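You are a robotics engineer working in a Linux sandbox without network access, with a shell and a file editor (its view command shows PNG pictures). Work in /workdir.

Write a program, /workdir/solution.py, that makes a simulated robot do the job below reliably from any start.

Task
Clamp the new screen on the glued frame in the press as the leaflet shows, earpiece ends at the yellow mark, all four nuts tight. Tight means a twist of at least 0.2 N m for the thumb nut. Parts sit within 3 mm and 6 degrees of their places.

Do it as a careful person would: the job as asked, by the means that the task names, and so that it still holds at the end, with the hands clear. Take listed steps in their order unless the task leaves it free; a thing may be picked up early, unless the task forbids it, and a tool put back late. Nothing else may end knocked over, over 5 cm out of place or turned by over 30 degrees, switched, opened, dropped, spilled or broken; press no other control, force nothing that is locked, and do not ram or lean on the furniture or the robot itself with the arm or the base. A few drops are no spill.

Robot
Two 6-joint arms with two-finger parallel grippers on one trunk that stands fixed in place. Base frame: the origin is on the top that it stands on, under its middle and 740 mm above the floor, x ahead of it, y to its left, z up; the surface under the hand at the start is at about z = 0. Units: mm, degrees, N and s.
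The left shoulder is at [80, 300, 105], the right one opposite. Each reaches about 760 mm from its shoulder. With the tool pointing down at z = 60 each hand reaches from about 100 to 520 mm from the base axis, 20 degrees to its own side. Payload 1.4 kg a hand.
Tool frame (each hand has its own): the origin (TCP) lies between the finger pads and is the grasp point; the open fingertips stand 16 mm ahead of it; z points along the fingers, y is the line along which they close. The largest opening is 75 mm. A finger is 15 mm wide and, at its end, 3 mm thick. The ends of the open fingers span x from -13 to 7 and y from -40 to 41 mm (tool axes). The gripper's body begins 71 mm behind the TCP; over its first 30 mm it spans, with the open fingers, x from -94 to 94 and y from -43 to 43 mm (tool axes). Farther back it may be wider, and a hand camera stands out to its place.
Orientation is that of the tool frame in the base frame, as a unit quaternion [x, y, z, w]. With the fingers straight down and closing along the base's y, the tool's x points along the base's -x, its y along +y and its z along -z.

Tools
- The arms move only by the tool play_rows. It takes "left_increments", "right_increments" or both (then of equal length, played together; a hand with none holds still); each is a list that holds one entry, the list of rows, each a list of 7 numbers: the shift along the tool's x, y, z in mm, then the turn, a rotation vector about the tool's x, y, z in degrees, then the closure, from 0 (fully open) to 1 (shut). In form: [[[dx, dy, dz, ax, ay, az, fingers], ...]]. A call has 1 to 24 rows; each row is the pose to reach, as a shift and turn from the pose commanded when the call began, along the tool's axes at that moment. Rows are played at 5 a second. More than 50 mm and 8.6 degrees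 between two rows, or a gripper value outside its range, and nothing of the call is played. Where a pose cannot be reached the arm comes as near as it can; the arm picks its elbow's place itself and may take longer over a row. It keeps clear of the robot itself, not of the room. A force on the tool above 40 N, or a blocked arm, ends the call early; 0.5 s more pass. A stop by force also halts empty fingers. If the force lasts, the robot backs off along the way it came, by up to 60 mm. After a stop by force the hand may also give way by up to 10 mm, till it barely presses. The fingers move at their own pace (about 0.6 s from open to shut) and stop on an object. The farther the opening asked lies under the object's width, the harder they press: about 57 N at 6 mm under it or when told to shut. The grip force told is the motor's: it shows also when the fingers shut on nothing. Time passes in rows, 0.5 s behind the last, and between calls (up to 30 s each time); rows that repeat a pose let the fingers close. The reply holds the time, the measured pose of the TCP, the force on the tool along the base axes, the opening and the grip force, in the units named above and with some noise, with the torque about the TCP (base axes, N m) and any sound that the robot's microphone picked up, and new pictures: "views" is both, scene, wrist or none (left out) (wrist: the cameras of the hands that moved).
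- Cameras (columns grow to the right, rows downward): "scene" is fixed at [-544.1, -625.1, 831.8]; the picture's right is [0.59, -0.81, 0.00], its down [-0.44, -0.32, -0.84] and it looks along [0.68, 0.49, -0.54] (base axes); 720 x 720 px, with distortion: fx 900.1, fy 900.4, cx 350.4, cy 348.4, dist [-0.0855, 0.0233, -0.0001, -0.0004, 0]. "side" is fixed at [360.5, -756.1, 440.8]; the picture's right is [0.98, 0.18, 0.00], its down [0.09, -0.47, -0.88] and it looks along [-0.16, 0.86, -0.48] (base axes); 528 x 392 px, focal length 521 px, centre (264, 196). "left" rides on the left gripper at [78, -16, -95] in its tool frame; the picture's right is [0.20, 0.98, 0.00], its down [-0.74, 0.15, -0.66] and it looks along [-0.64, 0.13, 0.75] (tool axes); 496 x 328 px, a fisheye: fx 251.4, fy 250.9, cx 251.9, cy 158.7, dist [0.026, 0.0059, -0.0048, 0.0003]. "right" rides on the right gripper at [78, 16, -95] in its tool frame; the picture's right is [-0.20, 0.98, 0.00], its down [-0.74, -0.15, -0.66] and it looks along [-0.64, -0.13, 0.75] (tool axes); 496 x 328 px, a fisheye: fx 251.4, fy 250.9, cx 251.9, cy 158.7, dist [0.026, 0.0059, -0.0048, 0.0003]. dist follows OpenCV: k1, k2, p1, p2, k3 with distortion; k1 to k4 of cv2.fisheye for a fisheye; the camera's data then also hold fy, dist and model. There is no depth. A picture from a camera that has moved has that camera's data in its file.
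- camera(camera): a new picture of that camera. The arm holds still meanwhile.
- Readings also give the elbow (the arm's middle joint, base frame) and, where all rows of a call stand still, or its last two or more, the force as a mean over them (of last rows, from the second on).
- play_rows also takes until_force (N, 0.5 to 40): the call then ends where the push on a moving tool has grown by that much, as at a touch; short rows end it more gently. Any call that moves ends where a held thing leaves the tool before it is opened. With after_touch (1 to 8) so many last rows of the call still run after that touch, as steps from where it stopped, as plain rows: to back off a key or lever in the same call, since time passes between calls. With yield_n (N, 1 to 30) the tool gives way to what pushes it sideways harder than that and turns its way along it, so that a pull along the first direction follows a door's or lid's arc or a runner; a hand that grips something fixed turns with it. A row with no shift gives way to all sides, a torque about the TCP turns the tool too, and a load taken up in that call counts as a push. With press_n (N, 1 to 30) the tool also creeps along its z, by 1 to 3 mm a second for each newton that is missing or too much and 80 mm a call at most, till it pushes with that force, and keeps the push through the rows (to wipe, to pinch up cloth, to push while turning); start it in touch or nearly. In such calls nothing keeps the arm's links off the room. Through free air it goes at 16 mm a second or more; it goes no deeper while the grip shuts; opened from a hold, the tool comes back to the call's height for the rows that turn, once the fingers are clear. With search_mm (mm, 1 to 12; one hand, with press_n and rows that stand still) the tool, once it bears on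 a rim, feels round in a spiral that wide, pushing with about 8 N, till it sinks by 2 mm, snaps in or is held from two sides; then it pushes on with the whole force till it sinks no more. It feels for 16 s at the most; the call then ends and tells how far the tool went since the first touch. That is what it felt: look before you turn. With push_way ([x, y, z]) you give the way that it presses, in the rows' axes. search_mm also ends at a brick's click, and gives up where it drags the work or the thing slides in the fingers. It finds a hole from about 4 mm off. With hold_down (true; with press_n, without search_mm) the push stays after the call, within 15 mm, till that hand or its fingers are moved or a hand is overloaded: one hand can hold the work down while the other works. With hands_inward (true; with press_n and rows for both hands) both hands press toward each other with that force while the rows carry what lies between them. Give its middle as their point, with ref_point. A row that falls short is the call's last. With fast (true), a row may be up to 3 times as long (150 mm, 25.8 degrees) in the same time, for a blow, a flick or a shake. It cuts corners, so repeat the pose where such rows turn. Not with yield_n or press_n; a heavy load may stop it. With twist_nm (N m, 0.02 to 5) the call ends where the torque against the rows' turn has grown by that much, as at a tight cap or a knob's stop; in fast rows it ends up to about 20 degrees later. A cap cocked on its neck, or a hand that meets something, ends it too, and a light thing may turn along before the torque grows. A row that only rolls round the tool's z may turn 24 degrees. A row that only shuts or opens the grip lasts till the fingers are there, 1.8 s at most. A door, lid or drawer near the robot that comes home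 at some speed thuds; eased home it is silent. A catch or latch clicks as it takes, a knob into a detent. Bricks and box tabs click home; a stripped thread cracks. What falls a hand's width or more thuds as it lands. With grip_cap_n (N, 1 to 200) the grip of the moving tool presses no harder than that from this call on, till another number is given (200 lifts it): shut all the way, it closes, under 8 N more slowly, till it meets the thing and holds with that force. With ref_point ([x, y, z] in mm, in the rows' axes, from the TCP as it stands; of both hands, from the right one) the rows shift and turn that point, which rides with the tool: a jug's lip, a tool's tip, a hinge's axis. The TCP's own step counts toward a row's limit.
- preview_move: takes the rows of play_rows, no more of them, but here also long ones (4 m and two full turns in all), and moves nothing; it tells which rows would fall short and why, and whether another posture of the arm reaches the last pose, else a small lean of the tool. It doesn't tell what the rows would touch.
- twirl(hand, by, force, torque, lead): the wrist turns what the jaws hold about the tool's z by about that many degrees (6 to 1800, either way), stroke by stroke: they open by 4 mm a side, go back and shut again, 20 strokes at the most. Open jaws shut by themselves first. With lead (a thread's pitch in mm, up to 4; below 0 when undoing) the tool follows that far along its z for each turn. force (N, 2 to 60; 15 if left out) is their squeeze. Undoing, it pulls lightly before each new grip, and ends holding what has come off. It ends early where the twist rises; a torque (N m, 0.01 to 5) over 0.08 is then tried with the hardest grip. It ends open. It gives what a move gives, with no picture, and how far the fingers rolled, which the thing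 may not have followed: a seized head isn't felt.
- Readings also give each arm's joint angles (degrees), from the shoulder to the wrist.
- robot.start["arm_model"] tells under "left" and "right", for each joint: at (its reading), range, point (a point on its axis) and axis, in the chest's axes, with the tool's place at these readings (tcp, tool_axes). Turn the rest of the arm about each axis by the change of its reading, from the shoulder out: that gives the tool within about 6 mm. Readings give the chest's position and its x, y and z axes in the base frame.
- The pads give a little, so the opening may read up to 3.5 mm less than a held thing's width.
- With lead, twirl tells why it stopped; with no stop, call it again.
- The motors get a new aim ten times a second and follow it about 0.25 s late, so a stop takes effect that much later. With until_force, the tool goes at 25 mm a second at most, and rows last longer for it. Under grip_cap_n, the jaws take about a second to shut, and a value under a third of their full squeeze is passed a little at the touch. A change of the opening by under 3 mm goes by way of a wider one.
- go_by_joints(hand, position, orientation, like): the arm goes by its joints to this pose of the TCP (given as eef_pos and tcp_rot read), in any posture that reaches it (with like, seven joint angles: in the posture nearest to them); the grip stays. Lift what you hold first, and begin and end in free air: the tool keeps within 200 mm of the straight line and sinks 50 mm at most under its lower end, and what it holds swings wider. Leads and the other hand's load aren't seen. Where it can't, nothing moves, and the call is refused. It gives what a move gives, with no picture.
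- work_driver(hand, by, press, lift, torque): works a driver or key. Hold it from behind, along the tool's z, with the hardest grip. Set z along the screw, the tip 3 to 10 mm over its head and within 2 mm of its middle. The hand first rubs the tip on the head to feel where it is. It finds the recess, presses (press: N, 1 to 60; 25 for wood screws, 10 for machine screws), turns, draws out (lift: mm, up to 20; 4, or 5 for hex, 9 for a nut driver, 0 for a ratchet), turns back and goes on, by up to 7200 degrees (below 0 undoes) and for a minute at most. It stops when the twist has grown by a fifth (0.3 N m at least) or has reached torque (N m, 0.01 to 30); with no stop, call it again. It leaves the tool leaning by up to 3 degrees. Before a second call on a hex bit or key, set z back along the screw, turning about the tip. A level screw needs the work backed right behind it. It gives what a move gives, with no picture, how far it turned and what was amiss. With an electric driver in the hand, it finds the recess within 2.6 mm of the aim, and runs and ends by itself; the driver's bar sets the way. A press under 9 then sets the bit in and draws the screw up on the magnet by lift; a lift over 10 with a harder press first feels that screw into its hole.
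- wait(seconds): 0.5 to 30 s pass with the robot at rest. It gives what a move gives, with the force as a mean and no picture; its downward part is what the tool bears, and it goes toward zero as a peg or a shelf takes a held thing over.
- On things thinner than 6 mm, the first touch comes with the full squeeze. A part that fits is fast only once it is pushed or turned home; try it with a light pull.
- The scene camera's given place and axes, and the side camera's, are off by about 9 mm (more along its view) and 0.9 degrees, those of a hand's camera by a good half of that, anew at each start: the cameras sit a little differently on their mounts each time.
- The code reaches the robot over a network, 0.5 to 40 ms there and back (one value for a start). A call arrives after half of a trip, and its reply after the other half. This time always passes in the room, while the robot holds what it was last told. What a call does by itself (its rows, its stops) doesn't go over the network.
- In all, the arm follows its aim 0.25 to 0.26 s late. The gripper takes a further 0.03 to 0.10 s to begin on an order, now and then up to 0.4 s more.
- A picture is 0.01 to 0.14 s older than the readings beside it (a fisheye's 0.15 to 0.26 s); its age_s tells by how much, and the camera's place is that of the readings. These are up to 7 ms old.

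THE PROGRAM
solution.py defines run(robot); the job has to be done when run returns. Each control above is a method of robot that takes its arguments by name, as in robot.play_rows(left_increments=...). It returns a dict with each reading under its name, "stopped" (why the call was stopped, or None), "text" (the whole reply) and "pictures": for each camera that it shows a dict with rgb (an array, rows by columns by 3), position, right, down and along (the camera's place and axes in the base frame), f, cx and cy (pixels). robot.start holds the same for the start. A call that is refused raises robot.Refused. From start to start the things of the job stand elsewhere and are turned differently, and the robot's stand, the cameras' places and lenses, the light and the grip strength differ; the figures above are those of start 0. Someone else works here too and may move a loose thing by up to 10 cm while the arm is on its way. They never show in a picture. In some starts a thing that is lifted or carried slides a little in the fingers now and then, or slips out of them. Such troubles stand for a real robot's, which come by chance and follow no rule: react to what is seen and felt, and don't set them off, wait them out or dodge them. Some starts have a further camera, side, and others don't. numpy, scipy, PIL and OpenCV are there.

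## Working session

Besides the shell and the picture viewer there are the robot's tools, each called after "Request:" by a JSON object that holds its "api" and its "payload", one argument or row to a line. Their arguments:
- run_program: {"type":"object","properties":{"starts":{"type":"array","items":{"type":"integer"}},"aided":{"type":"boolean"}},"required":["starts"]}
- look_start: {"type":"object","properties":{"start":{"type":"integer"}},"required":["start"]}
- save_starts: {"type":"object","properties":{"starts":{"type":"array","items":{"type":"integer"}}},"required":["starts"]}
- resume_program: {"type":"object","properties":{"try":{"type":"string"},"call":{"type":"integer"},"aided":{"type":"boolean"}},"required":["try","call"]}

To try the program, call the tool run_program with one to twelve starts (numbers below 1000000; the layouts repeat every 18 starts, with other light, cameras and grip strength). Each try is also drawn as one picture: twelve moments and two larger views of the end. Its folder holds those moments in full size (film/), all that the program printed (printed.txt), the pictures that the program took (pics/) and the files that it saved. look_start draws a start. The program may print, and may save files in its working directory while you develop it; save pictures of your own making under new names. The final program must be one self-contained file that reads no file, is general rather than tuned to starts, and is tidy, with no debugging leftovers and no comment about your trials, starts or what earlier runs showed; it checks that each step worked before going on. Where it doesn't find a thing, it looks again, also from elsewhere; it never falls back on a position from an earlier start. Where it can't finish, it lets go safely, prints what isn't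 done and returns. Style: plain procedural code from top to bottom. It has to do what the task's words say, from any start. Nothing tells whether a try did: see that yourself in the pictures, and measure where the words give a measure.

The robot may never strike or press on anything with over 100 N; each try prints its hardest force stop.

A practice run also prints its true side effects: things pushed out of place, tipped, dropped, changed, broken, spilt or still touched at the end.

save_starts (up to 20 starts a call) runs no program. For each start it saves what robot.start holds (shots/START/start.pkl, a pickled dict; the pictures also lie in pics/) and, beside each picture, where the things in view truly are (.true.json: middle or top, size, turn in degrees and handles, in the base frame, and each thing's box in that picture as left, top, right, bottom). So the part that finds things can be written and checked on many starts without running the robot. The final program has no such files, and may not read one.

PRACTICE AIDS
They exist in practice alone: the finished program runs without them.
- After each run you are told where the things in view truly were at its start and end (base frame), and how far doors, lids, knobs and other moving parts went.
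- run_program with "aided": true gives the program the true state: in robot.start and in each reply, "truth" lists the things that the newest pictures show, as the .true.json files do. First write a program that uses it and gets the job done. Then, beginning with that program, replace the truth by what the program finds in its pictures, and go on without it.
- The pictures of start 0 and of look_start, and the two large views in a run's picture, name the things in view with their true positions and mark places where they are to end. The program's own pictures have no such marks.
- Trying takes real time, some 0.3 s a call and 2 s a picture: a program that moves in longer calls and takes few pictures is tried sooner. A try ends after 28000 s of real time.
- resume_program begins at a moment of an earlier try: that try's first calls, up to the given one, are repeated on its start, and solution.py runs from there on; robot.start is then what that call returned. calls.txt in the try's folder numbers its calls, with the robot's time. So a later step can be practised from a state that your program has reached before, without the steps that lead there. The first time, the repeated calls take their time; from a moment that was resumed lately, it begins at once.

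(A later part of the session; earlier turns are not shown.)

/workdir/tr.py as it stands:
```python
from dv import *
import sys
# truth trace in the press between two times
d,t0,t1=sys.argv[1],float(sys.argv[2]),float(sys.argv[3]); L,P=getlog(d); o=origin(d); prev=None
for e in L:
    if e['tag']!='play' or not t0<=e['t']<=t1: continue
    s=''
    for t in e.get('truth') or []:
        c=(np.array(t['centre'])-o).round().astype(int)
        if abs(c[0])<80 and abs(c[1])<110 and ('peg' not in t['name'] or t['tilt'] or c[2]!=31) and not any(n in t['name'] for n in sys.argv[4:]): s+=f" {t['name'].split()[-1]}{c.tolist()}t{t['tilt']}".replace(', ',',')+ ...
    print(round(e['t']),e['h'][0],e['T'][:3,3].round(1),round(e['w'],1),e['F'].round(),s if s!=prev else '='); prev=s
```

Request:
{"api": "run_program", "payload": {
  "starts": [14,10,2,3,5,7,12,17,16,4,9,8],
  "aided": true
}}

```text
start 14: the program ran to its end; ended at 966 s after 497 calls; force stops 0; side effects: none; picture: runs/021_start14/film.png
truly, at the start (base frame, mm): bed pad middle [430.0, 255.0, 18.0], turned -90.0 degrees; glued frame middle [340.0, 255.0, 19.0], turned -90.0 degrees; new screen middle [250.0, 255.0, 17.0], turned -90.0 degrees; pressure plate middle [495.0, -208.0, 12.0], turned 4.0 degrees; stop peg middle [282.0, -104.0, 25.0], turned 50.0 degrees; stop peg middle [198.0, -318.0, 17.0], turned 28.0 degrees; stop peg middle [147.0, -304.0, 17.0], turned 82.0 degrees; stop peg middle [154.0, -177.0, 17.0], turned -148.0 degrees; stop peg middle [410.0, -296.0, 25.0], turned -23.0 degrees; stop peg middle [108.0, -210.0, 17.0], turned 131.0 degrees; clamp bar middle [309.0, 347.0, 13.0], turned -94.0 degrees; clamp bar middle [152.0, 252.0, 5.0], turned -22.0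 degrees; nylon spacer middle [156.0, 62.0, 5.0], turned -58.0 degrees; nylon spacer middle [411.0, -384.0, 5.0], turned 154.0 degrees; nylon spacer middle [286.0, -164.0, 13.0], turned -113.0 degrees; nylon spacer middle [325.0, -263.0, 13.0], turned 125.0 degrees
truly, at the end (base frame, mm): bed pad middle [430.0, 255.0, 18.0], turned -90.0 degrees; glued frame middle [340.0, 255.0, 19.0], turned -90.0 degrees; new screen middle [250.0, 255.0, 17.0], turned -90.0 degrees; pressure plate middle [495.0, -208.0, 12.0], turned 4.0 degrees; stop peg middle [340.0, 119.0, 31.0], turned 58.0 degrees; stop peg middle [304.0, -2.0, 31.0], turned 79.0 degrees; stop peg middle [376.0, 102.0, 31.0], turned -77.0 degrees; stop peg middle [340.0, -19.0, 31.0], turned 150.0 degrees; stop peg middle [375.0, -2.0, 31.0], turned 16.0 degrees; stop peg middle [60.0, -199.0, 6.0], turned 140.0 degrees; clamp bar middle [309.0, 347.0, 13.0], turned -94.0 degrees; clamp bar middle [152.0, 252.0, 5.0], turned -22.0 degrees; nylon spacer middle [156.0, 62.0, 5.0], turned -58.0 degrees; nylon spacer middle [411.0, -384.0, 5.0], turned 154.0 degrees; nylon spacer middle [286.0, -164.0, 13.0], turned -113.0 degrees; nylon spacer middle [325.0, -263.0, 13.0], turned 125.0 degrees
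Setback: the stop peg is not where it was.
Setback: no stop peg is within reach.
Setback: the fingers missed the stop peg.
Setback: the fingers missed the stop peg.
Setback: no stop peg is within reach.
Setback: the stop peg is not where it was.
Setback: no stop peg is within reach.
Not in the press: 1 x stop peg, 1 x bed pad, 1 x glued frame, 1 x new screen, 1 x pressure plate, 2 x clamp bar, 4 x spacer, 4 x thumb nut.
The nuts are not all tight.

start 10: the program ran to its end; ended at 609 s after 331 calls; force stops 0; side effects: none; picture: runs/021_start10/film.png
truly, at the start (base frame, mm): bed pad middle [480.0, 155.0, 18.0], turned -90.0 degrees; glued frame middle [390.0, 155.0, 19.0], turned -90.0 degrees; new screen middle [300.0, 155.0, 17.0], turned -90.0 degrees; pressure plate middle [536.0, -347.0, 12.0], turned 85.0 degrees; stop peg middle [258.0, -347.0, 25.0], turned -96.0 degrees; stop peg middle [517.0, 71.0, 25.0], turned 161.0 degrees; stop peg middle [522.0, -207.0, 25.0], turned -29.0 degrees; stop peg middle [220.0, -39.0, 17.0], turned -129.0 degrees; stop peg middle [216.0, -71.0, 17.0], turned -139.0 degrees; stop peg middle [293.0, -183.0, 25.0], turned -15.0 degrees; clamp bar middle [390.0, 255.0, 13.0], turned -90.0 degrees; clamp bar middle [479.0, 321.0, 13.0], turned 75.0 degrees; nylon spacer middle [468.0, -487.0, 5.0], turned -143.0 degrees; nylon spacer middle [268.0, -80.0, 13.0], turned -86.0 degrees; nylon spacer middle [312.0, -229.0, 13.0], turned -38.0 degrees; nylon spacer middle [293.0, -323.0, 13.0], turned -37.0 degrees
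truly, at the end (base frame, mm): bed pad middle [389.0, -51.0, 27.0], turned -90.0 degrees; glued frame middle [389.0, -51.0, 33.0], turned -90.0 degrees; new screen middle [390.0, -50.0, 37.0], turned -90.0 degrees; pressure plate middle [390.0, -49.0, 45.0], turned -90.0 degrees; stop peg middle [426.0, -102.0, 31.0], turned -151.0 degrees; stop peg middle [354.0, 2.0, 31.0], turned 91.0 degrees; stop peg middle [426.0, 2.0, 31.0], turned -70.0 degrees; stop peg middle [390.0, 19.0, 31.0], turned -100.0 degrees; stop peg middle [390.0, -119.0, 31.0], turned 155.0 degrees; stop peg middle [354.0, -102.0, 31.0], turned 34.0 degrees; clamp bar middle [390.0, 255.0, 13.0], turned -90.0 degrees; clamp bar middle [479.0, 321.0, 13.0], turned 75.0 degrees; nylon spacer middle [468.0, -487.0, 5.0], turned -143.0 degrees; nylon spacer middle [268.0, -80.0, 13.0], turned -86.0 degrees; nylon spacer middle [277.0, -272.0, 13.0], turned -36.0 degrees; nylon spacer middle [293.0, -323.0, 13.0], turned -37.0 degrees

start 2: the program ran to its end; ended at 1290 s after 682 calls; force stops 0; side effects: none; picture: runs/021_start2/film.png
truly, at the start (base frame, mm): bed pad middle [480.0, 305.0, 18.0], turned -90.0 degrees; glued frame middle [390.0, 305.0, 19.0], turned -90.0 degrees; new screen middle [300.0, 305.0, 17.0], turned -90.0 degrees; pressure plate middle [478.0, -115.0, 14.0], turned -90.0 degrees; stop peg middle [402.0, -275.0, 25.0], turned 153.0 degrees; stop peg middle [497.0, 144.0, 25.0], turned -36.0 degrees; stop peg middle [376.0, -171.0, 25.0], turned 6.0 degrees; stop peg middle [365.0, -346.0, 17.0], turned 24.0 degrees; stop peg middle [474.0, -278.0, 25.0], turned -171.0 degrees; stop peg middle [448.0, -241.0, 25.0], turned -113.0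 degrees; clamp bar middle [178.0, 55.0, 5.0], turned -42.0 degrees; clamp bar middle [390.0, 455.0, 13.0], turned -90.0 degrees; nylon spacer middle [610.0, -146.0, 5.0], turned -148.0 degrees; nylon spacer middle [266.0, -222.0, 13.0], turned 52.0 degrees; nylon spacer middle [245.0, -46.0, 7.0], turned -91.0 degrees; nylon spacer middle [224.0, -86.0, 5.0], turned -142.0 degrees
truly, at the end (base frame, mm): bed pad middle [390.0, 100.0, 27.0], turned 90.0 degrees; glued frame middle [390.0, 99.0, 34.0], turned -90.0 degrees; new screen middle [390.0, 100.0, 37.0], turned -90.0 degrees; pressure plate middle [456.0, -191.0, 14.0], turned -90.0 degrees; stop peg middle [426.0, 48.0, 31.0], turned 101.0 degrees; stop peg middle [390.0, 168.0, 31.0], turned -7.0 degrees; stop peg middle [354.0, 48.0, 31.0], turned 55.0 degrees; stop peg middle [390.0, 31.0, 31.0], turned -27.0 degrees; stop peg middle [426.0, 152.0, 31.0], turned -153.0 degrees; stop peg middle [354.0, 152.0, 31.0], turned -79.0 degrees; clamp bar middle [178.0, 55.0, 5.0], turned -42.0 degrees; clamp bar middle [390.0, 455.0, 13.0], turned -90.0 degrees; nylon spacer middle [610.0, -146.0, 5.0], turned -148.0 degrees; nylon spacer middle [266.0, -222.0, 13.0], turned 52.0 degrees; nylon spacer middle [245.0, -46.0, 7.0], turned -91.0 degrees; nylon spacer middle [224.0, -86.0, 5.0], turned -142.0 degrees
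Setback: the pressure plate is not where it was.
Setback: the pressure plate is not where it was.
Setback: the pressure plate is not where it was.
Setback: the pressure plate is not where it was.
Setback: the pressure plate is not where it was.
Setback: the pressure plate is not where it was.
Setback: the pressure plate is not where it was.
Not in the press: 1 x pressure plate, 2 x clamp bar, 4 x spacer, 4 x thumb nut.
The nuts are not all tight.

start 3: the program ran to its end; ended at 518 s after 297 calls; force stops 0; side effects: none; picture: runs/021_start3/film.png
truly, at the start (base frame, mm): bed pad middle [430.0, 305.0, 18.0], turned -90.0 degrees; glued frame middle [340.0, 305.0, 19.0], turned -90.0 degrees; new screen middle [250.0, 305.0, 17.0], turned -90.0 degrees; pressure plate middle [448.0, -279.0, 14.0], turned -51.0 degrees; stop peg middle [218.0, 46.0, 25.0], turned -4.0 degrees; stop peg middle [332.0, -176.0, 25.0], turned 25.0 degrees; stop peg middle [431.0, -99.0, 25.0], turned 107.0 degrees; stop peg middle [438.0, -15.0, 25.0], turned 109.0 degrees; stop peg middle [129.0, -104.0, 17.0], turned 173.0 degrees; stop peg middle [221.0, -84.0, 25.0], turned -97.0 degrees; clamp bar middle [340.0, 405.0, 13.0], turned -90.0 degrees; clamp bar middle [340.0, 455.0, 13.0], turned -90.0 degrees; nylon spacer middle [235.0, -146.0, 13.0], turned -69.0 degrees; nylon spacer middle [452.0, 38.0, 13.0], turned -26.0 degrees; nylon spacer middle [342.0, -302.0, 5.0], turned 120.0 degrees; nylon spacer middle [540.0, -194.0, 5.0], turned -162.0 degrees
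truly, at the end (base frame, mm): bed pad middle [340.0, 100.0, 27.0], turned -91.0 degrees; glued frame middle [340.0, 100.0, 33.0], turned -90.0 degrees; new screen middle [339.0, 100.0, 37.0], turned -90.0 degrees; pressure plate middle [341.0, 99.0, 45.0], turned 90.0 degrees; stop peg middle [340.0, 168.0, 31.0], turned 47.0 degrees; stop peg middle [376.0, 48.0, 31.0], turned -31.0 degrees; stop peg middle [305.0, 152.0, 31.0], turned 34.0 degrees; stop peg middle [376.0, 152.0, 31.0], turned 109.0 degrees; stop peg middle [304.0, 48.0, 31.0], turned -126.0 degrees; stop peg middle [340.0, 32.0, 31.0], turned -121.0 degrees; clamp bar middle [340.0, 405.0, 13.0], turned -90.0 degrees; clamp bar middle [340.0, 455.0, 13.0], turned -90.0 degrees; nylon spacer middle [235.0, -146.0, 13.0], turned -69.0 degrees; nylon spacer middle [452.0, 38.0, 13.0], turned -26.0 degrees; nylon spacer middle [342.0, -302.0, 5.0], turned 120.0 degrees; nylon spacer middle [540.0, -194.0, 5.0], turned -162.0 degrees

start 5: the program ran to its end; ended at 546 s after 305 calls; force stops 0; side effects: none; picture: runs/021_start5/film.png
truly, at the start (base frame, mm): bed pad middle [480.0, 305.0, 18.0], turned -90.0 degrees; glued frame middle [390.0, 305.0, 19.0], turned -90.0 degrees; new screen middle [300.0, 305.0, 17.0], turned -90.0 degrees; pressure plate middle [238.0, 49.0, 12.0], turned 78.0 degrees; stop peg middle [441.0, -228.0, 25.0], turned -40.0 degrees; stop peg middle [375.0, -40.0, 25.0], turned 87.0 degrees; stop peg middle [429.0, -37.0, 25.0], turned -115.0 degrees; stop peg middle [484.0, -249.0, 25.0], turned 28.0 degrees; stop peg middle [322.0, -343.0, 17.0], turned -97.0 degrees; stop peg middle [471.0, -114.0, 25.0], turned -167.0 degrees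; clamp bar middle [488.0, 74.0, 13.0], turned 173.0 degrees; clamp bar middle [245.0, 417.0, 12.0], turned 92.0 degrees; nylon spacer middle [214.0, -69.0, 5.0], turned 130.0 degrees; nylon spacer middle [219.0, -319.0, 5.0], turned 107.0 degrees; nylon spacer middle [225.0, -269.0, 5.0], turned 65.0 degrees; nylon spacer middle [153.0, -157.0, 5.0], turned -85.0 degrees
truly, at the end (base frame, mm): bed pad middle [390.0, 100.0, 27.0], turned 90.0 degrees; glued frame middle [391.0, 99.0, 33.0], turned -90.0 degrees; new screen middle [390.0, 100.0, 37.0], turned -90.0 degrees; pressure plate middle [390.0, 98.0, 45.0], turned 90.0 degrees; stop peg middle [354.0, 48.0, 31.0], turned 161.0 degrees; stop peg middle [390.0, 168.0, 31.0], turned 109.0 degrees; stop peg middle [426.0, 152.0, 31.0], turned -116.0 degrees; stop peg middle [426.0, 48.0, 31.0], turned 55.0 degrees; stop peg middle [390.0, 31.0, 31.0], turned -148.0 degrees; stop peg middle [354.0, 152.0, 31.0], turned 127.0 degrees; clamp bar middle [488.0, 74.0, 13.0], turned 173.0 degrees; clamp bar middle [245.0, 417.0, 12.0], turned 92.0 degrees; nylon spacer middle [214.0, -69.0, 5.0], turned 130.0 degrees; nylon spacer middle [219.0, -319.0, 5.0], turned 107.0 degrees; nylon spacer middle [225.0, -269.0, 5.0], turned 65.0 degrees; nylon spacer middle [153.0, -157.0, 5.0], turned -85.0 degrees

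start 7: the program ran to its end; ended at 643 s after 352 calls; force stops 0; side effects: none; picture: runs/021_start7/film.png
truly, at the start (base frame, mm): bed pad middle [480.0, 255.0, 18.0], turned -90.0 degrees; glued frame middle [390.0, 255.0, 19.0], turned -90.0 degrees; new screen middle [300.0, 255.0, 17.0], turned -90.0 degrees; pressure plate middle [478.0, -165.0, 14.0], turned -90.0 degrees; stop peg middle [513.0, -412.0, 17.0], turned 99.0 degrees; stop peg middle [461.0, -255.0, 25.0], turned -133.0 degrees; stop peg middle [464.0, -326.0, 25.0], turned 133.0 degrees; stop peg middle [570.0, -246.0, 17.0], turned 56.0 degrees; stop peg middle [389.0, -293.0, 26.0], turned -24.0 degrees; stop peg middle [295.0, -288.0, 25.0], turned -89.0 degrees; clamp bar middle [434.0, 368.0, 13.0], turned 94.0 degrees; clamp bar middle [194.0, 263.0, 5.0], turned 147.0 degrees; nylon spacer middle [211.0, 113.0, 5.0], turned -124.0 degrees; nylon spacer middle [248.0, -293.0, 9.0], turned 12.0 degrees; nylon spacer middle [515.0, 24.0, 13.0], turned -33.0 degrees; nylon spacer middle [487.0, -292.0, 13.0], turned 3.0 degrees
truly, at the end (base frame, mm): bed pad middle [390.0, 50.0, 27.0], turned -90.0 degrees; glued frame middle [391.0, 50.0, 33.0], turned -90.0 degrees; new screen middle [391.0, 50.0, 37.0], turned -90.0 degrees; pressure plate middle [391.0, 50.0, 45.0], turned -90.0 degrees; stop peg middle [354.0, 102.0, 31.0], turned 144.0 degrees; stop peg middle [426.0, -2.0, 31.0], turned -101.0 degrees; stop peg middle [390.0, 119.0, 31.0], turned -174.0 degrees; stop peg middle [426.0, 102.0, 31.0], turned 46.0 degrees; stop peg middle [355.0, -2.0, 31.0], turned 25.0 degrees; stop peg middle [390.0, -19.0, 31.0], turned -135.0 degrees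; clamp bar middle [434.0, 368.0, 13.0], turned 94.0 degrees; clamp bar middle [194.0, 263.0, 5.0], turned 147.0 degrees; nylon spacer middle [211.0, 113.0, 5.0], turned -124.0 degrees; nylon spacer middle [249.0, -293.0, 9.0], turned 12.0 degrees; nylon spacer middle [515.0, 24.0, 13.0], turned -33.0 degrees; nylon spacer middle [487.0, -292.0, 13.0], turned 3.0 degrees

start 12: the program ran to its end; ended at 580 s after 316 calls; force stops 0; side effects: none; picture: runs/021_start12/film.png
truly, at the start (base frame, mm): bed pad middle [480.0, 305.0, 18.0], turned -90.0 degrees; glued frame middle [390.0, 305.0, 19.0], turned -90.0 degrees; new screen middle [300.0, 305.0, 17.0], turned -90.0 degrees; pressure plate middle [497.0, -161.0, 14.0], turned 88.0 degrees; stop peg middle [300.0, -253.0, 25.0], turned 0.0 degrees; stop peg middle [457.0, -245.0, 25.0], turned 135.0 degrees; stop peg middle [356.0, -122.0, 25.0], turned -55.0 degrees; stop peg middle [223.0, 148.0, 17.0], turned 129.0 degrees; stop peg middle [439.0, -23.0, 25.0], turned -108.0 degrees; stop peg middle [196.0, -104.0, 17.0], turned 77.0 degrees; clamp bar middle [390.0, 405.0, 13.0], turned -90.0 degrees; clamp bar middle [390.0, 455.0, 13.0], turned -90.0 degrees; nylon spacer middle [205.0, -323.0, 5.0], turned -80.0 degrees; nylon spacer middle [126.0, -214.0, 5.0], turned -176.0 degrees; nylon spacer middle [433.0, -279.0, 13.0], turned 24.0 degrees; nylon spacer middle [284.0, 35.0, 13.0], turned -18.0 degrees
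truly, at the end (base frame, mm): bed pad middle [390.0, 100.0, 27.0], turned 91.0 degrees; glued frame middle [390.0, 100.0, 33.0], turned -90.0 degrees; new screen middle [390.0, 100.0, 37.0], turned -90.0 degrees; pressure plate middle [389.0, 100.0, 45.0], turned 90.0 degrees; stop peg middle [390.0, 31.0, 31.0], turned -42.0 degrees; stop peg middle [354.0, 152.0, 31.0], turned 163.0 degrees; stop peg middle [426.0, 48.0, 31.0], turned 49.0 degrees; stop peg middle [390.0, 168.0, 31.0], turned -169.0 degrees; stop peg middle [426.0, 152.0, 31.0], turned -85.0 degrees; stop peg middle [354.0, 48.0, 31.0], turned 170.0 degrees; clamp bar middle [390.0, 405.0, 13.0], turned -90.0 degrees; clamp bar middle [390.0, 455.0, 13.0], turned -90.0 degrees; nylon spacer middle [205.0, -323.0, 5.0], turned -80.0 degrees; nylon spacer middle [126.0, -214.0, 5.0], turned -176.0 degrees; nylon spacer middle [433.0, -279.0, 13.0], turned 24.0 degrees; nylon spacer middle [284.0, 35.0, 13.0], turned -18.0 degrees

start 17: the program ran to its end; ended at 560 s after 308 calls; force stops 0; side effects: none; picture: runs/021_start17/film.png
truly, at the start (base frame, mm): bed pad middle [430.0, 155.0, 18.0], turned -90.0 degrees; glued frame middle [340.0, 155.0, 19.0], turned -90.0 degrees; new screen middle [250.0, 155.0, 17.0], turned -90.0 degrees; pressure plate middle [438.0, -345.0, 14.0], turned -134.0 degrees; stop peg middle [143.0, -10.0, 17.0], turned 120.0 degrees; stop peg middle [136.0, -323.0, 17.0], turned 120.0 degrees; stop peg middle [434.0, -175.0, 25.0], turned -47.0 degrees; stop peg middle [328.0, -485.0, 17.0], turned 73.0 degrees; stop peg middle [461.0, -249.0, 25.0], turned 112.0 degrees; stop peg middle [158.0, -382.0, 17.0], turned -154.0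 degrees; clamp bar middle [340.0, 255.0, 13.0], turned -90.0 degrees; clamp bar middle [340.0, 305.0, 13.0], turned -90.0 degrees; nylon spacer middle [247.0, -117.0, 13.0], turned 145.0 degrees; nylon spacer middle [458.0, 5.0, 13.0], turned -126.0 degrees; nylon spacer middle [526.0, -475.0, 5.0], turned -25.0 degrees; thumb nut middle [125.0, -116.0, 7.0], turned 35.0 degrees
truly, at the end (base frame, mm): bed pad middle [340.0, -50.0, 27.0], turned -90.0 degrees; glued frame middle [340.0, -51.0, 33.0], turned -90.0 degrees; new screen middle [340.0, -50.0, 37.0], turned -90.0 degrees; pressure plate middle [340.0, -50.0, 45.0], turned -90.0 degrees; stop peg middle [340.0, 19.0, 31.0], turned -108.0 degrees; stop peg middle [375.0, 2.0, 31.0], turned 142.0 degrees; stop peg middle [376.0, -102.0, 31.0], turned -130.0 degrees; stop peg middle [340.0, -119.0, 31.0], turned -178.0 degrees; stop peg middle [304.0, 2.0, 31.0], turned 101.0 degrees; stop peg middle [304.0, -102.0, 31.0], turned 108.0 degrees; clamp bar middle [340.0, 255.0, 13.0], turned -90.0 degrees; clamp bar middle [340.0, 305.0, 13.0], turned -90.0 degrees; nylon spacer middle [247.0, -117.0, 13.0], turned 144.0 degrees; nylon spacer middle [458.0, 5.0, 13.0], turned -126.0 degrees; nylon spacer middle [526.0, -475.0, 5.0], turned -25.0 degrees; nylon spacer middle [163.0, -231.0, 5.0], turned 34.0 degrees

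start 16: the program ran to its end; ended at 550 s after 305 calls; force stops 0; side effects: none; picture: runs/021_start16/film.png
truly, at the start (base frame, mm): bed pad middle [480.0, 155.0, 18.0], turned -90.0 degrees; glued frame middle [390.0, 155.0, 19.0], turned -90.0 degrees; new screen middle [300.0, 155.0, 17.0], turned -90.0 degrees; pressure plate middle [478.0, -265.0, 14.0], turned -90.0 degrees; stop peg middle [442.0, -504.0, 17.0], turned 158.0 degrees; stop peg middle [549.0, -339.0, 17.0], turned 55.0 degrees; stop peg middle [347.0, -209.0, 25.0], turned 0.0 degrees; stop peg middle [398.0, -437.0, 17.0], turned 80.0 degrees; stop peg middle [495.0, -159.0, 25.0], turned -39.0 degrees; stop peg middle [206.0, -325.0, 17.0], turned 112.0 degrees; clamp bar middle [390.0, 255.0, 13.0], turned -90.0 degrees; clamp bar middle [390.0, 305.0, 13.0], turned -90.0 degrees; nylon spacer middle [508.0, -98.0, 13.0], turned 0.0 degrees; nylon spacer middle [294.0, 60.0, 13.0], turned 130.0 degrees; nylon spacer middle [306.0, -465.0, 5.0], turned 90.0 degrees; nylon spacer middle [511.0, -412.0, 13.0], turned 5.0 degrees
truly, at the end (base frame, mm): bed pad middle [390.0, -49.0, 27.0], turned -90.0 degrees; glued frame middle [390.0, -51.0, 33.0], turned -90.0 degrees; new screen middle [390.0, -50.0, 37.0], turned -90.0 degrees; pressure plate middle [391.0, -50.0, 45.0], turned -90.0 degrees; stop peg middle [426.0, -102.0, 31.0], turned -132.0 degrees; stop peg middle [426.0, 2.0, 31.0], turned 26.0 degrees; stop peg middle [390.0, 19.0, 31.0], turned 134.0 degrees; stop peg middle [390.0, -119.0, 31.0], turned 145.0 degrees; stop peg middle [355.0, 2.0, 31.0], turned 39.0 degrees; stop peg middle [355.0, -102.0, 31.0], turned 162.0 degrees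; clamp bar middle [390.0, 255.0, 13.0], turned -90.0 degrees; clamp bar middle [390.0, 305.0, 13.0], turned -90.0 degrees; nylon spacer middle [508.0, -98.0, 13.0], turned 0.0 degrees; nylon spacer middle [294.0, 60.0, 13.0], turned 130.0 degrees; nylon spacer middle [306.0, -465.0, 5.0], turned 90.0 degrees; nylon spacer middle [511.0, -412.0, 13.0], turned 5.0 degrees

start 4: the program ran to its end; ended at 716 s after 372 calls; force stops 0; side effects: none; picture: runs/021_start4/film.png
truly, at the start (base frame, mm): bed pad middle [430.0, 355.0, 18.0], turned -90.0 degrees; glued frame middle [340.0, 355.0, 19.0], turned -90.0 degrees; new screen middle [250.0, 355.0, 17.0], turned -90.0 degrees; pressure plate middle [435.0, -241.0, 13.0], turned 105.0 degrees; stop peg middle [68.0, -170.0, 17.0], turned 61.0 degrees; stop peg middle [167.0, 162.0, 17.0], turned -94.0 degrees; stop peg middle [180.0, 49.0, 6.0], turned 84.0 degrees; stop peg middle [191.0, -42.0, 17.0], turned 121.0 degrees; stop peg middle [348.0, -276.0, 17.0], turned -39.0 degrees; stop peg middle [132.0, -47.0, 17.0], turned -40.0 degrees; clamp bar middle [340.0, 455.0, 13.0], turned -90.0 degrees; clamp bar middle [340.0, 505.0, 13.0], turned -90.0 degrees; nylon spacer middle [196.0, -220.0, 5.0], turned 94.0 degrees; nylon spacer middle [327.0, 29.0, 13.0], turned -90.0 degrees; nylon spacer middle [193.0, -147.0, 7.0], turned 95.0 degrees; nylon spacer middle [258.0, -172.0, 13.0], turned -7.0 degrees
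truly, at the end (base frame, mm): bed pad middle [340.0, 150.0, 27.0], turned 90.0 degrees; glued frame middle [340.0, 149.0, 33.0], turned -90.0 degrees; new screen middle [340.0, 149.0, 37.0], turned -90.0 degrees; pressure plate middle [340.0, 148.0, 45.0], turned -90.0 degrees; stop peg middle [304.0, 202.0, 31.0], turned 58.0 degrees; stop peg middle [340.0, 219.0, 31.0], turned 160.0 degrees; stop peg middle [304.0, 98.0, 31.0], turned -52.0 degrees; stop peg middle [376.0, 202.0, 31.0], turned 150.0 degrees; stop peg middle [376.0, 98.0, 31.0], turned -97.0 degrees; stop peg middle [340.0, 81.0, 31.0], turned -3.0 degrees; clamp bar middle [340.0, 455.0, 13.0], turned -90.0 degrees; clamp bar middle [340.0, 505.0, 13.0], turned -90.0 degrees; nylon spacer middle [327.0, 29.0, 13.0], turned -90.0 degrees; nylon spacer middle [193.0, -147.0, 7.0], turned 95.0 degrees; thumb nut middle [148.0, 18.0, 7.0], turned -86.0 degrees; thumb nut middle [252.0, -101.0, 15.0], turned 8.0 degrees

start 9: the program ran to its end; ended at 851 s after 439 calls; force stops 0; side effects: none; picture: runs/021_start9/film.png
truly, at the start (base frame, mm): bed pad middle [480.0, 305.0, 18.0], turned -90.0 degrees; glued frame middle [390.0, 305.0, 19.0], turned -90.0 degrees; new screen middle [300.0, 305.0, 17.0], turned -90.0 degrees; pressure plate middle [478.0, -115.0, 14.0], turned -90.0 degrees; stop peg middle [239.0, 47.0, 8.0], turned 55.0 degrees; stop peg middle [499.0, 68.0, 25.0], turned 162.0 degrees; stop peg middle [191.0, 156.0, 17.0], turned 15.0 degrees; stop peg middle [605.0, -146.0, 17.0], turned 86.0 degrees; stop peg middle [189.0, -214.0, 17.0], turned 20.0 degrees; stop peg middle [210.0, -297.0, 17.0], turned 132.0 degrees; clamp bar middle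 [390.0, 405.0, 13.0], turned -90.0 degrees; clamp bar middle [323.0, 484.0, 12.0], turned -97.0 degrees; nylon spacer middle [197.0, 6.0, 5.0], turned -35.0 degrees; nylon spacer middle [189.0, -54.0, 5.0], turned -155.0 degrees; nylon spacer middle [530.0, -308.0, 5.0], turned -93.0 degrees; nylon spacer middle [501.0, -212.0, 13.0], turned -141.0 degrees
truly, at the end (base frame, mm): bed pad middle [390.0, 100.0, 27.0], turned 90.0 degrees; glued frame middle [390.0, 99.0, 33.0], turned -90.0 degrees; new screen middle [389.0, 100.0, 37.0], turned -90.0 degrees; pressure plate middle [390.0, 99.0, 45.0], turned -90.0 degrees; stop peg middle [390.0, 31.0, 31.0], turned -36.0 degrees; stop peg middle [425.0, 152.0, 31.0], turned 153.0 degrees; stop peg middle [390.0, 169.0, 31.0], turned 98.0 degrees; stop peg middle [354.0, 152.0, 31.0], turned 51.0 degrees; stop peg middle [354.0, 48.0, 31.0], turned 67.0 degrees; stop peg middle [426.0, 48.0, 31.0], turned 93.0 degrees; clamp bar middle [390.0, 405.0, 13.0], turned -90.0 degrees; clamp bar middle [323.0, 484.0, 11.0], turned -97.0 degrees; nylon spacer middle [197.0, 6.0, 5.0], turned -35.0 degrees; nylon spacer middle [189.0, -54.0, 5.0], turned -155.0 degrees; nylon spacer middle [530.0, -308.0, 5.0], turned -93.0 degrees; nylon spacer middle [501.0, -212.0, 13.0], turned -141.0 degrees

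start 8: the program ran to its end; ended at 576 s after 312 calls; force stops 0; side effects: none; picture: runs/021_start8/film.png
truly, at the start (base frame, mm): bed pad middle [480.0, 305.0, 18.0], turned -90.0 degrees; glued frame middle [390.0, 305.0, 19.0], turned -90.0 degrees; new screen middle [300.0, 305.0, 17.0], turned -90.0 degrees; pressure plate middle [474.0, -106.0, 14.0], turned -100.0 degrees; stop peg middle [297.0, 192.0, 25.0], turned -145.0 degrees; stop peg middle [483.0, 27.0, 25.0], turned -146.0 degrees; stop peg middle [246.0, 114.0, 17.0], turned 23.0 degrees; stop peg middle [205.0, 107.0, 17.0], turned 16.0 degrees; stop peg middle [378.0, -78.0, 25.0], turned 1.0 degrees; stop peg middle [227.0, -309.0, 17.0], turned 165.0 degrees; clamp bar middle [390.0, 405.0, 13.0], turned -90.0 degrees; clamp bar middle [502.0, 457.0, 13.0], turned 75.0 degrees; nylon spacer middle [172.0, -216.0, 5.0], turned 37.0 degrees; nylon spacer middle [574.0, -180.0, 5.0], turned -50.0 degrees; nylon spacer middle [299.0, 79.0, 13.0], turned 158.0 degrees; nylon spacer middle [299.0, -3.0, 13.0], turned -176.0 degrees
truly, at the end (base frame, mm): bed pad middle [390.0, 100.0, 27.0], turned 90.0 degrees; glued frame middle [390.0, 100.0, 33.0], turned -90.0 degrees; new screen middle [390.0, 99.0, 37.0], turned -90.0 degrees; pressure plate middle [390.0, 100.0, 45.0], turned -90.0 degrees; stop peg middle [354.0, 48.0, 31.0], turned -164.0 degrees; stop peg middle [426.0, 152.0, 31.0], turned -144.0 degrees; stop peg middle [390.0, 31.0, 31.0], turned 134.0 degrees; stop peg middle [390.0, 169.0, 31.0], turned 143.0 degrees; stop peg middle [354.0, 152.0, 31.0], turned 30.0 degrees; stop peg middle [426.0, 48.0, 31.0], turned 110.0 degrees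; clamp bar middle [390.0, 405.0, 13.0], turned -90.0 degrees; clamp bar middle [502.0, 457.0, 13.0], turned 75.0 degrees; nylon spacer middle [172.0, -216.0, 5.0], turned 37.0 degrees; nylon spacer middle [574.0, -180.0, 5.0], turned -50.0 degrees; nylon spacer middle [299.0, 79.0, 13.0], turned 158.0 degrees; nylon spacer middle [299.0, -3.0, 13.0], turned -176.0 degrees
```

```bash
cd /workdir; export OMP_NUM_THREADS=1 && python fin.py $(for i in 10 2 3 5 7 12 17 16 4 9 8; do echo 021_start$i; done) | grep -v '{'; for i in 10 2 3 5 7 12 17 16 4 9 8; do echo $i $(grep nestled runs/021_start$i/notes.txt | sed 's/nestled//; s/\] \[.*/]/'); done; grep -v 'bearings\|settle\|held\|poke\|rehears\|sits\|travel' runs/021_start2/notes.txt | sed -n '/^pressure/,$p' | cut -c1-180 | head -30
```

```text
021_start10 pad:0 0 0 0 0 0 | frame:0 0 0 0 0 0 | scree:0 0 0 0 0 0 | end 0 0 0 0 0 0
021_start2 pad:0 0 0 0 0 0 | frame:0 0 0 0 0 0 | scree:0 0 0 0 0 0 | end 0 0 0 0 0 0
021_start3 pad:0 0 0 0 0 0 | frame:0 0 0 0 0 0 | scree:0 0 0 0 0 0 | end 0 0 0 0 0 0
021_start5 pad:0 0 0 0 0 0 | frame:0 0 0 0 0 0 | scree:0 0 0 0 0 0 | end 0 0 0 3 0 0
021_start7 pad:0 0 0 0 0 0 | frame:0 0 0 0 0 0 | scree:0 0 0 0 0 0 | end 1 0 0 0 0 0
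021_start12 pad:0 0 0 0 0 0 | frame:0 0 0 0 0 0 | scree:0 0 0 0 0 0 | end 0 0 0 0 0 0
021_start17 pad:0 0 0 0 0 0 | frame:0 0 0 0 0 0 | scree:0 0 0 0 0 0 | end 0 0 0 0 0 0
021_start16 pad:0 0 0 0 0 0 | frame:0 0 0 0 0 0 | scree:0 0 0 0 0 0 | end 0 0 0 0 0 0
021_start4 pad:0 0 0 0 0 0 | frame:0 0 0 0 0 0 | scree:0 0 0 0 0 0 | end 0 0 0 4 0 0
021_start9 pad:0 0 0 0 0 0 | frame:0 0 0 0 0 0 | scree:0 0 0 0 0 0 | end 0 0 0 0 0 0
021_start8 pad:0 0 0 0 0 0 | frame:0 0 0 0 0 0 | scree:0 0 0 0 0 0 | end 0 0 0 0 0 0
10 [-0.94 -0.57 -0.13] [-0.8 0.11 0.43] [-0.94 0.04 -0.39] [ 0.15 0.41 -0.53]
2 [-0.88 -0.32 1.18] [-0.4 -0.22 -0.42] [ 0.08 -0.84 1.43]
3 [0.63 0.22 0.44] [-0.72 0.64 -0.33] [-1.08 -0.96 -0.93] [-1.14 0.05 -0.16] [ 0.32 0.07 -0.27]
5 [1.2 1.15 1.27] [ 0.45 -0.39 0.36] [ 1.1 -0.62 0.69] [0.68 0.88 0.49] [ 0.11 -0.76 -0.06]
7 [ 0. -0. 0.45] [ 0.5 -0.43 0.43] [-0.06 -1.17 0.94] [ 0.2 0.23 -0.37]
12 [-0.23 0.36 0.29] [-0.73 -0.39 -0.1 ] [-0.03 -1.64 1.32] [0.52 0.09 0.97] [-0.68 0.35 -1.49]
17 [-0.09 0.83 -0.72] [ 0.17 -0.39 1.11] [ 0. 0.56 -0.63] [-0.17 -0.08 -1.4 ]
16 [-0.49 1.16 -1.49] [ 0.13 -0.18 0.38] [-0.59 -0.25 2.32] [ 0.06 0.82 -1.15]
4 [ 0.45 -0.64 -0.54] [-0.66 -0.04 0.26] [-1.08 -0.64 -1.19] [-0.06 0.4 0.71]
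9 [-0.46 0.04 1.63] [-0.56 -0.03 0.55] [-0.58 -0.9 -0.35] [ 0.34 0.22 -1.49]
8 [ 0.32 -0.62 -0.64] [-0.56 -0.92 -0.1 ] [-0.5 -0.18 0.06] [ 0.01 1.22 -0.36]
pressure plate right [  89.22 -214.88   14.  ] 1.0 True 4.48
  close fit [0. 0. 0.] ((0.0), (0.12), (1.0))
SETBACK the pressure plate is not where it was
== call 277 t 496.2 04:17:07 cpu 32
== call 326 t 584.0 04:18:29 cpu 36
pressure plate right [  67.12 -291.64   14.  ] 1.0 True 11.01
  close fit [-1.46  0.44  0.  ] ((0.93), (1.0), (1.0))
== call 329 t 593.8 04:18:41 cpu 41
  close fit [ 0.62 -0.86  0.  ] ((0.94), (0.99), (1.0))
shove pressure plate right [  66.27 -292.07   14.  ] [25.  -0.1  0. ] 17.06
  close fit [0.79 0.88 0.  ] ((0.88), (0.99), (1.0))
  shoved 1.41 0.0 [-0.6  0.6  0.5]
  close fit [-18.06   0.24   0.  ] ((0.18), (0.59), (1.0))
SETBACK the pressure plate is not where it was
== call 345 t 630.9 04:19:21 cpu 49
== call 394 t 719.7 04:20:32 cpu 54
  close fit [ 0.35 -1.14  0.  ] ((0.94), (0.99), (1.0))
shove pressure plate right [  66.34 -291.75   14.  ] [25.   -0.09  0.  ] 17.05
  close fit [0.65 1.28 0.  ] ((0.85), (0.99), (1.0))
  shoved 1.57 0.0 [-0.6  0.9 -0.3]
  close fit [-16.45  -0.04   0.  ] ((0.17), (0.58), (1.0))
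SETBACK the pressure plate is not where it was
== call 411 t 760.2 04:21:12 cpu 62
== call 460 t 848.7 04:22:10 cpu 67
pressure plate right [  67.76 -290.09   14.  ] 1.0 True 9.29
  close fit [-1.94 -1.52  0.  ] ((0.98), (1.0), (1.0))
== call 464 t 861.4 04:22:31 cpu 71
  close fit [0.52 0.21 0.  ] ((0.93), (0.99), (1.0))
shove pressure plate right [  66.34 -291.4    14.  ] [25.   -0.15  0.  ] 17.05
  close fit [0.7  0.13 0.  ] ((0.88), (0.99), (1.0))
```

```bash
cd /workdir && grep -v 'bearings\|held\|poke\|rehears\|sits\|travel' runs/021_start14/notes.txt | sed -n '/^shove/,$p' | cut -c1-150 | grep -v preview | head -40; for i in 10 3 5 7 12 17 16 4 9 8; do echo $i; grep 'SETBACK\|^shove\|shoved\|set down' runs/021_start$i/notes.txt; done
```

```text
shove stop peg right [-233.21 -261.07   22.  ] [-51.96  54.09   0.  ] 20.06
  close fit [-1.45  2.47  0.  ] ((0.89), (1.0), (1.0))
  settle [-0.08 -0.06 -1.12] [-0.05 -0.02  0.09 -0.15 -0.02  0.04]
  shoved 1.02 0.0 [-0.1 -0.3  0.6]
  close fit [0. 0. 0.] ((0.0), (0.0), (1.0))
SETBACK the stop peg is not where it was
== call 191 t 355.4 04:13:53 cpu 31
== call 239 t 440.8 04:15:12 cpu 39
SETBACK no stop peg is within reach
== call 239 t 440.8 04:15:35 cpu 59
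== call 283 t 546.5 04:17:13 cpu 67
stop peg left [-51.01 595.36   6.03] -0.0 True 5.37
  close fit [-1.03 -1.08 -0.81] ((0.45), (1.0), (-0.03))
  settle [-1.31 -1.64 -3.01] [ 0.03  0.07  0.13 -0.01  0.   -0.01]
  settle [-0.84 -2.14 -2.87] [-0.01  0.13  0.19  0.13 -0.05  0.06]
  settle [-0.75 -2.44 -2.96] [-0.07  0.18  0.27  0.26 -0.16  0.04]
  grip 1.4 [0.2 0.3 2. ] 32.0 tilt 48.0 True 6.11
SETBACK the fingers missed the stop peg
== call 294 t 570.4 04:18:17 cpu 68
== call 342 t 654.6 04:19:49 cpu 77
stop peg left [-22.38 603.98   6.38] -0.02 True 5.5
  close fit [ 2.45  4.94 -1.35] ((0.46), (0.96), (-0.02))
  settle [-0.77 -1.28 -2.9 ] [-0.03  0.09  0.09 -0.02 -0.07  0.05]
  settle [-1.67 -1.03 -3.06] [-0.01  0.2   0.09  0.14 -0.13  0.07]
  settle [-1.77 -1.44 -2.92] [ 0.01  0.29  0.06  0.32 -0.14  0.13]
  grip 1.9 [-0.4  0.3  1.7] 32.0 tilt 48.0 True 6.09
SETBACK the fingers missed the stop peg
== call 353 t 679.5 04:20:50 cpu 78
== call 401 t 763.9 04:22:02 cpu 86
SETBACK no stop peg is within reach
== call 401 t 763.9 04:22:22 cpu 106
== call 445 t 868.5 04:23:28 cpu 114
stop peg left [133.4  591.62   5.82] -0.0 True 5.79
  close fit [ -5.85 -15.69  16.18] ((0.3), (0.98), (1.0))
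SETBACK the stop peg is not where it was
== call 449 t 881.8 04:23:36 cpu 115
== call 497 t 966.0 04:24:42 cpu 123
SETBACK no stop peg is within reach
10
shove pressure plate right [ 148.17 -298.57   12.56] [-24.93   1.81   0.  ] 16.14
  shoved 14.65 0.0 [ 1.9 -0.1  1.1]
  shoved 7.09 14.65 [ 4.  -0.4  0.9]
  shoved 2.07 21.74 [ 2.8 -1.   1.6]
3
5
7
  set down 1.51 [-190.  -80.   22.] 1.0
  set down 2.81 [ -80. -150.   30.] 1.0
12
17
16
4
  set down 2.81 [ -80. -150.   14.] 0.0
9
  set down 3.13 [-100.    0.   14.] 0.0
  set down inf [ 90.04 206.73  18.  ] 1.0
8
```

```bash
cd /workdir && grep -v 'bearings\|sits' runs/021_start9/notes.txt | sed -n '/^bed pad/,/^glued/p' | cut -c1-170 | head -50; python tr.py 021_start9 560 680 peg | cut -c1-120 | head -30
```

```text
bed pad left [ 92.86 205.36  18.  ] 1.0 True 1.84
  travel right 0.25 3
  travel left 0.0 1
  close fit [-2.82  1.37  0.  ] ((0.9), (1.0), (1.0))
  settle [-1.36 -2.1  -2.7 ] [-0.1   0.08  0.13 -0.01 -0.02 -0.15]
  settle [-0.5  -0.81 -1.13] [-0.15  0.08  0.23 -0.07 -0.03 -0.17]
  settle [-0.4  -1.18  1.35] [-0.23  0.09  0.09  0.11 -0.07 -0.21]
  grip 57.3 [0.8 0.  0.4] 75 tilt 14.0 True 1.3
  held 155 190 0.7 [ 0.8  -0.04 -0.61  0.08  0.28  0.32] slid 0.71 [ 0.93 -0.09 -0.93  0.12  0.22  0.32] 
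  goal [ 0.  0. 27.] inf
  set down inf [ 90.04 206.73  18.  ] 1.0
  travel left 0.0 1
  held 181 190 0.84 [ 0.13 -0.1  -0.31  0.17 -0.08  0.29] slid 0.86 [ 0.24 -0.13 -0.53  0.16 -0.07  0.28] 
  settle [0.05 0.9  2.03] [-0.22 -0.11  0.13  0.1  -0.17 -0.26]
  settle [1.22 1.4  3.32] [-0.07 -0.32  0.07  0.08 -0.15 -0.23]
  settle [1.22 0.51 2.52] [-0.06 -0.48  0.05  0.01 -0.2  -0.21]
  settle [-0.41  0.14 -2.2 ] [-0.04 -0.44  0.25 -0.2  -0.17 -0.21]
  settle [-0.51 -0.16 -2.1 ] [-0.04 -0.41  0.46 -0.4  -0.14 -0.23]
  settle [-0.62 -1.36 -0.  ] [-0.07 -0.41  0.47 -0.36 -0.02 -0.15]
  close fit [-1.17  1.39  0.  ] ((0.88), (1.0), (1.0))
== call 338 t 672.8 04:20:15 cpu 61
bed pad left [ 88.88 208.12  18.  ] 1.0 True 1.29
  travel left 0.0 1
  close fit [-0.15 -0.04  0.  ] ((0.89), (1.0), (1.0))
  settle [-0.81 -1.18  0.12] [-0.1  -0.09  0.13 -0.03 -0.09 -0.08]
  settle [-0.13 -0.39  1.01] [-0.15 -0.16  0.15 -0.03 -0.15 -0.04]
  grip 57.0 [-1.4 -0.3  0. ] 75 tilt 14.0 True 1.29
  held 164 177 0.82 [ 0.96 -0.1  -0.7   0.28  0.04  0.31] slid 0.84 [ 1.16 -0.17 -1.1   0.32  0.06  0.29] 
  goal [ 0.  0. 27.] 2.84
  travel left 0.5 3
  held 176 177 0.91 [ 0.09 -0.06  0.22  0.25 -0.02  0.27] slid 0.91 [ 0.11 -0.07  0.2   0.26 -0.02  0.27] 
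  settle [ 0.15 -2.14  2.25] [-0.21 -0.51  0.24 -0.4   0.08 -0.01]
  settle [-0.   -0.57  1.22] [-0.24 -0.46 -0.06 -0.06  0.07  0.02]
  held 177 178 0.89 [-0.05 -0.02  0.01  0.25  0.05  0.24] slid 0.89 [ 0.   -0.05 -0.09  0.25  0.06  0.23] 
  rehearsed [ 0.2  -0.74  1.83] [-0.16  0.59 -1.47]
  rehearsed [-0.32 -0.47  1.35] [ 0.1   0.96 -2.54]
  rehearsed [-0.72 -0.13 -3.06] [ 0.67  1.07 -0.14]
  nestled [-0.46  0.04  1.63] [ 0.67  1.07 -0.14] [-0.4  0.5  0.4]
== call 362 t 715.4 04:20:55 cpu 63
glued frame left [ -0.26 204.75  18.5 ] 1.0 True 1.47
563 r [-36.5  56.5  50.1] 10.3 [-0. -2.  1.] 
565 r [-40.9  50.1  51.3] 10.3 [-0. -0. -0.] =
568 r [-40.2  50.4  50.2] 10.3 [-1. -1.  1.] =
570 r [-39.4  53.6  50.4] 10.3 [-0. -0.  0.] =
573 r [-36.6  54.9  50.2] 10.3 [-0. -1.  2.] =
576 r [-41.3  49.2  52.4] 10.3 [-1.  0. -1.] =
578 r [-40.9  50.5  50.3] 10.3 [-1.  0.  1.] =
581 r [-39.4  52.   50.3] 10.3 [-1. -0.  2.] =
584 r [-38.2  54.6  50.2] 10.3 [-0.  0.  2.] =
586 r [-41.8  48.8  52.8] 10.3 [ 0.  2. -0.] =
588 r [-40.9  51.6  49.9] 10.3 [ 1. -1.  3.] =
591 r [-38.3  53.8  50.2] 10.3 [ 1. -1.  2.] =
594 r [-36.8  55.7  49.9] 10.3 [ 0. -0.  1.] =
596 r [-40.5  49.7  51.8] 10.3 [-0. -0. -1.] =
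598 r [-40.2  50.6  50.2] 10.3 [-0.  0.  2.] =
601 r [-38.2  53.8  50.5] 10.3 [-0. -0.  1.] =
604 r [-35.8  56.1  50. ] 10.3 [-1. -0.  1.] =
606 r [-41.2  49.9  52.7] 10.3 [ 1.  1. -0.] =
609 r [-41.5  46.5  58.2] 10.3 [-0. -0. -1.] =
609 r [-41.5  46.5  58.2] 10.3 [-1.  0. -0.] =
612 r [-42.   48.9  54.1] 10.3 [-0.  0.  0.] =
615 r [-40.1  49.6  49.6] 10.3 [ 0. -1.  2.] =
617 r [-38.5  50.   42.8] 10.3 [0. 1. 0.] =
618 r [-38.   49.5  42.7] 10.3 [-0. -1.  0.] =
619 r [-38.5  49.9  42.6] 18.5 [1. 1. 0.] =
621 r [-38.8  50.8  85.4] 18.5 [ 0. -2. -1.] =
622 r [-38.7  50.7  85.4] 18.5 [ 0. -1. -1.] =
628 r [   8.3 -477.8  159.4] 18.5 [ 3. -0.  1.] =
631 r [-158.7 -567.3  165.6] 18.5 [ 1. -1.  1.] =
635 l [ 89.6 196.4  80.6] 74.9 [-2.  0. -0.] =
```

```bash
cd /workdir && for i in 14 10 2 3 5 7 12 17 16 4 9 8; do echo $i $(awk '/^stop peg/{if(n)printf "%d ",n; n=0} /^  poke/{n++} END{print n}' runs/021_start$i/notes.txt); done; grep -v 'bearings\|settle' runs/021_start9/notes.txt | awk '/^stop peg/{b=""} {b=b"\n"$0} /^bed pad/{print b; exit}' | cut -c1-150
```

```text
14 1 1 1 1 2 0
10 1 1 1 1 1 2
2 1 2 1 1 1 2
3 2 1 1 1 2 6
5 1 1 1 1 1 1
7 2 1 2 1 1 2
12 1 1 1 1 7 2
17 1 7 1 1 1 1
16 8 1 1 1 1 1
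4 1 9 1 1 22 2
9 1 4 2 3 23 11
8 1 1 7 2 3 1

stop peg right [ 217.44 -246.24   22.  ] 1.0 True 7.06
  travel right 1.2 3
  close fit [-1.96  0.97  0.  ] ((0.76), (0.99), (1.0))
  grip 10.3 [1.8 0.3 0.9] 32.0 tilt 48.0 True 7.03
  held 53 57 0.74 [-1.29 -0.27 -1.29 -0.01 -0.15 -0.01] slid 0.83 [-1.   -0.24 -1.96  0.   -5.03 -0.02] 
  goal [-35.5  52.   36. ] 3.09
  travel right 2.5 5
  held 51 59 0.75 [ 0.3  -0.13 -0.38 -0.01 -0.15  0.  ] slid 0.83 [ 0.18 -0.18 -0.42  0.02 -3.67 -0.03] 
  held 17 19 0.7 [ 0.18 -0.1  -0.15  0.03  0.03 -0.04] slid 0.75 [ 0.57 -0.06 -0.5   0.02  3.46 -0.03] 
  poke [0. 0.] [ 1.2   0.14 -1.96] [1.99 0.29] [0.  0.1 2.2]
  poke [-0.2 -0.2] [ 1.32  0.64 -1.85] [1.27 0.21] [-0.6  0.8  1.2]
  poke [-0.4 -0.2] [ 0.2   0.79 -2.08] [ 0.36 -0.3 ] [-0.2  0.2  2.9]
  poke [-0.4 -0.4] [ 1.03 -0.54 -2.02] [-0.   -0.89] [-0.6 -0.2  1.9]
  poke [-0.6 -0.4] [-0.28 -0.75 -1.92] [-0.86 -0.81] [-0.3 -0.1  1.5]
  held 10 14 0.68 [ 0.26  0.14  0.15 -0.01 -0.    0.02] slid 0.87 [ 0.47  0.19  2.   -0.02 13.69  0.04] 
  poke [-1.  -0.4] [-0.39  2.78 -2.4 ] [1.35 0.62] [-0.8 -0.4  1.8]
  pushed 7.88 [0.7 0.2 2.4]
  pushed 7.78 [-0.4 -2.1  1.4]
  poke [-1.  -0.4] [-0.36  2.25 -2.37] [1.35 0.62] [-1.1 -1.3  1.3]
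  pushed 7.89 [-0.1 -0.1  0. ]
  pushed 7.8 [-0.5 -1.4  1.6]
  poke [-1.  -0.4] [-1.17  2.31 -2.29] [1.35 0.62] [-0.6  0.2  0.9]
  pushed 7.82 [-0.8 -0.4  2.2]
  pushed 7.8 [-0.3  0.   2.2]
  poke [-1.  -0.4] [-1.16  3.46 -2.6 ] [1.35 0.62] [ 0.7 -0.8  2.8]
  pushed 7.7 [ 0.6 -0.6  2.5]
  pushed 7.51 [ 0.4 -0.3  1.4]
  poke [-1.  -0.4] [-0.46  2.45 -2.38] [1.35 0.62] [-0.5  0.2  2.1]
  pushed 8.0 [-0.3 -0.3  1.1]
  pushed 7.71 [-1.  -0.5  1.4]
  held 12 12 0.79 [-0.23  0.12 -0.01 -0.01  0.01  0.03] slid 0.91 [-0.06  0.13  1.21 -0.01  9.87  0.03] 
  poke [-1.  -0.4] [-0.17  1.48 -2.72] [ 2.25 -0.29] [ 0.5 -0.8  1.7]
  pushed 0.43 [0.3 0.6 0.4]
  sits [-0.1  -0.94  0.29] [-0.55  0.16  0.06] 0.92 36 0.0
== call 311 t 621.5 04:19:33 cpu 56
bed pad left [ 92.86 205.36  18.  ] 1.0 True 1.84
```

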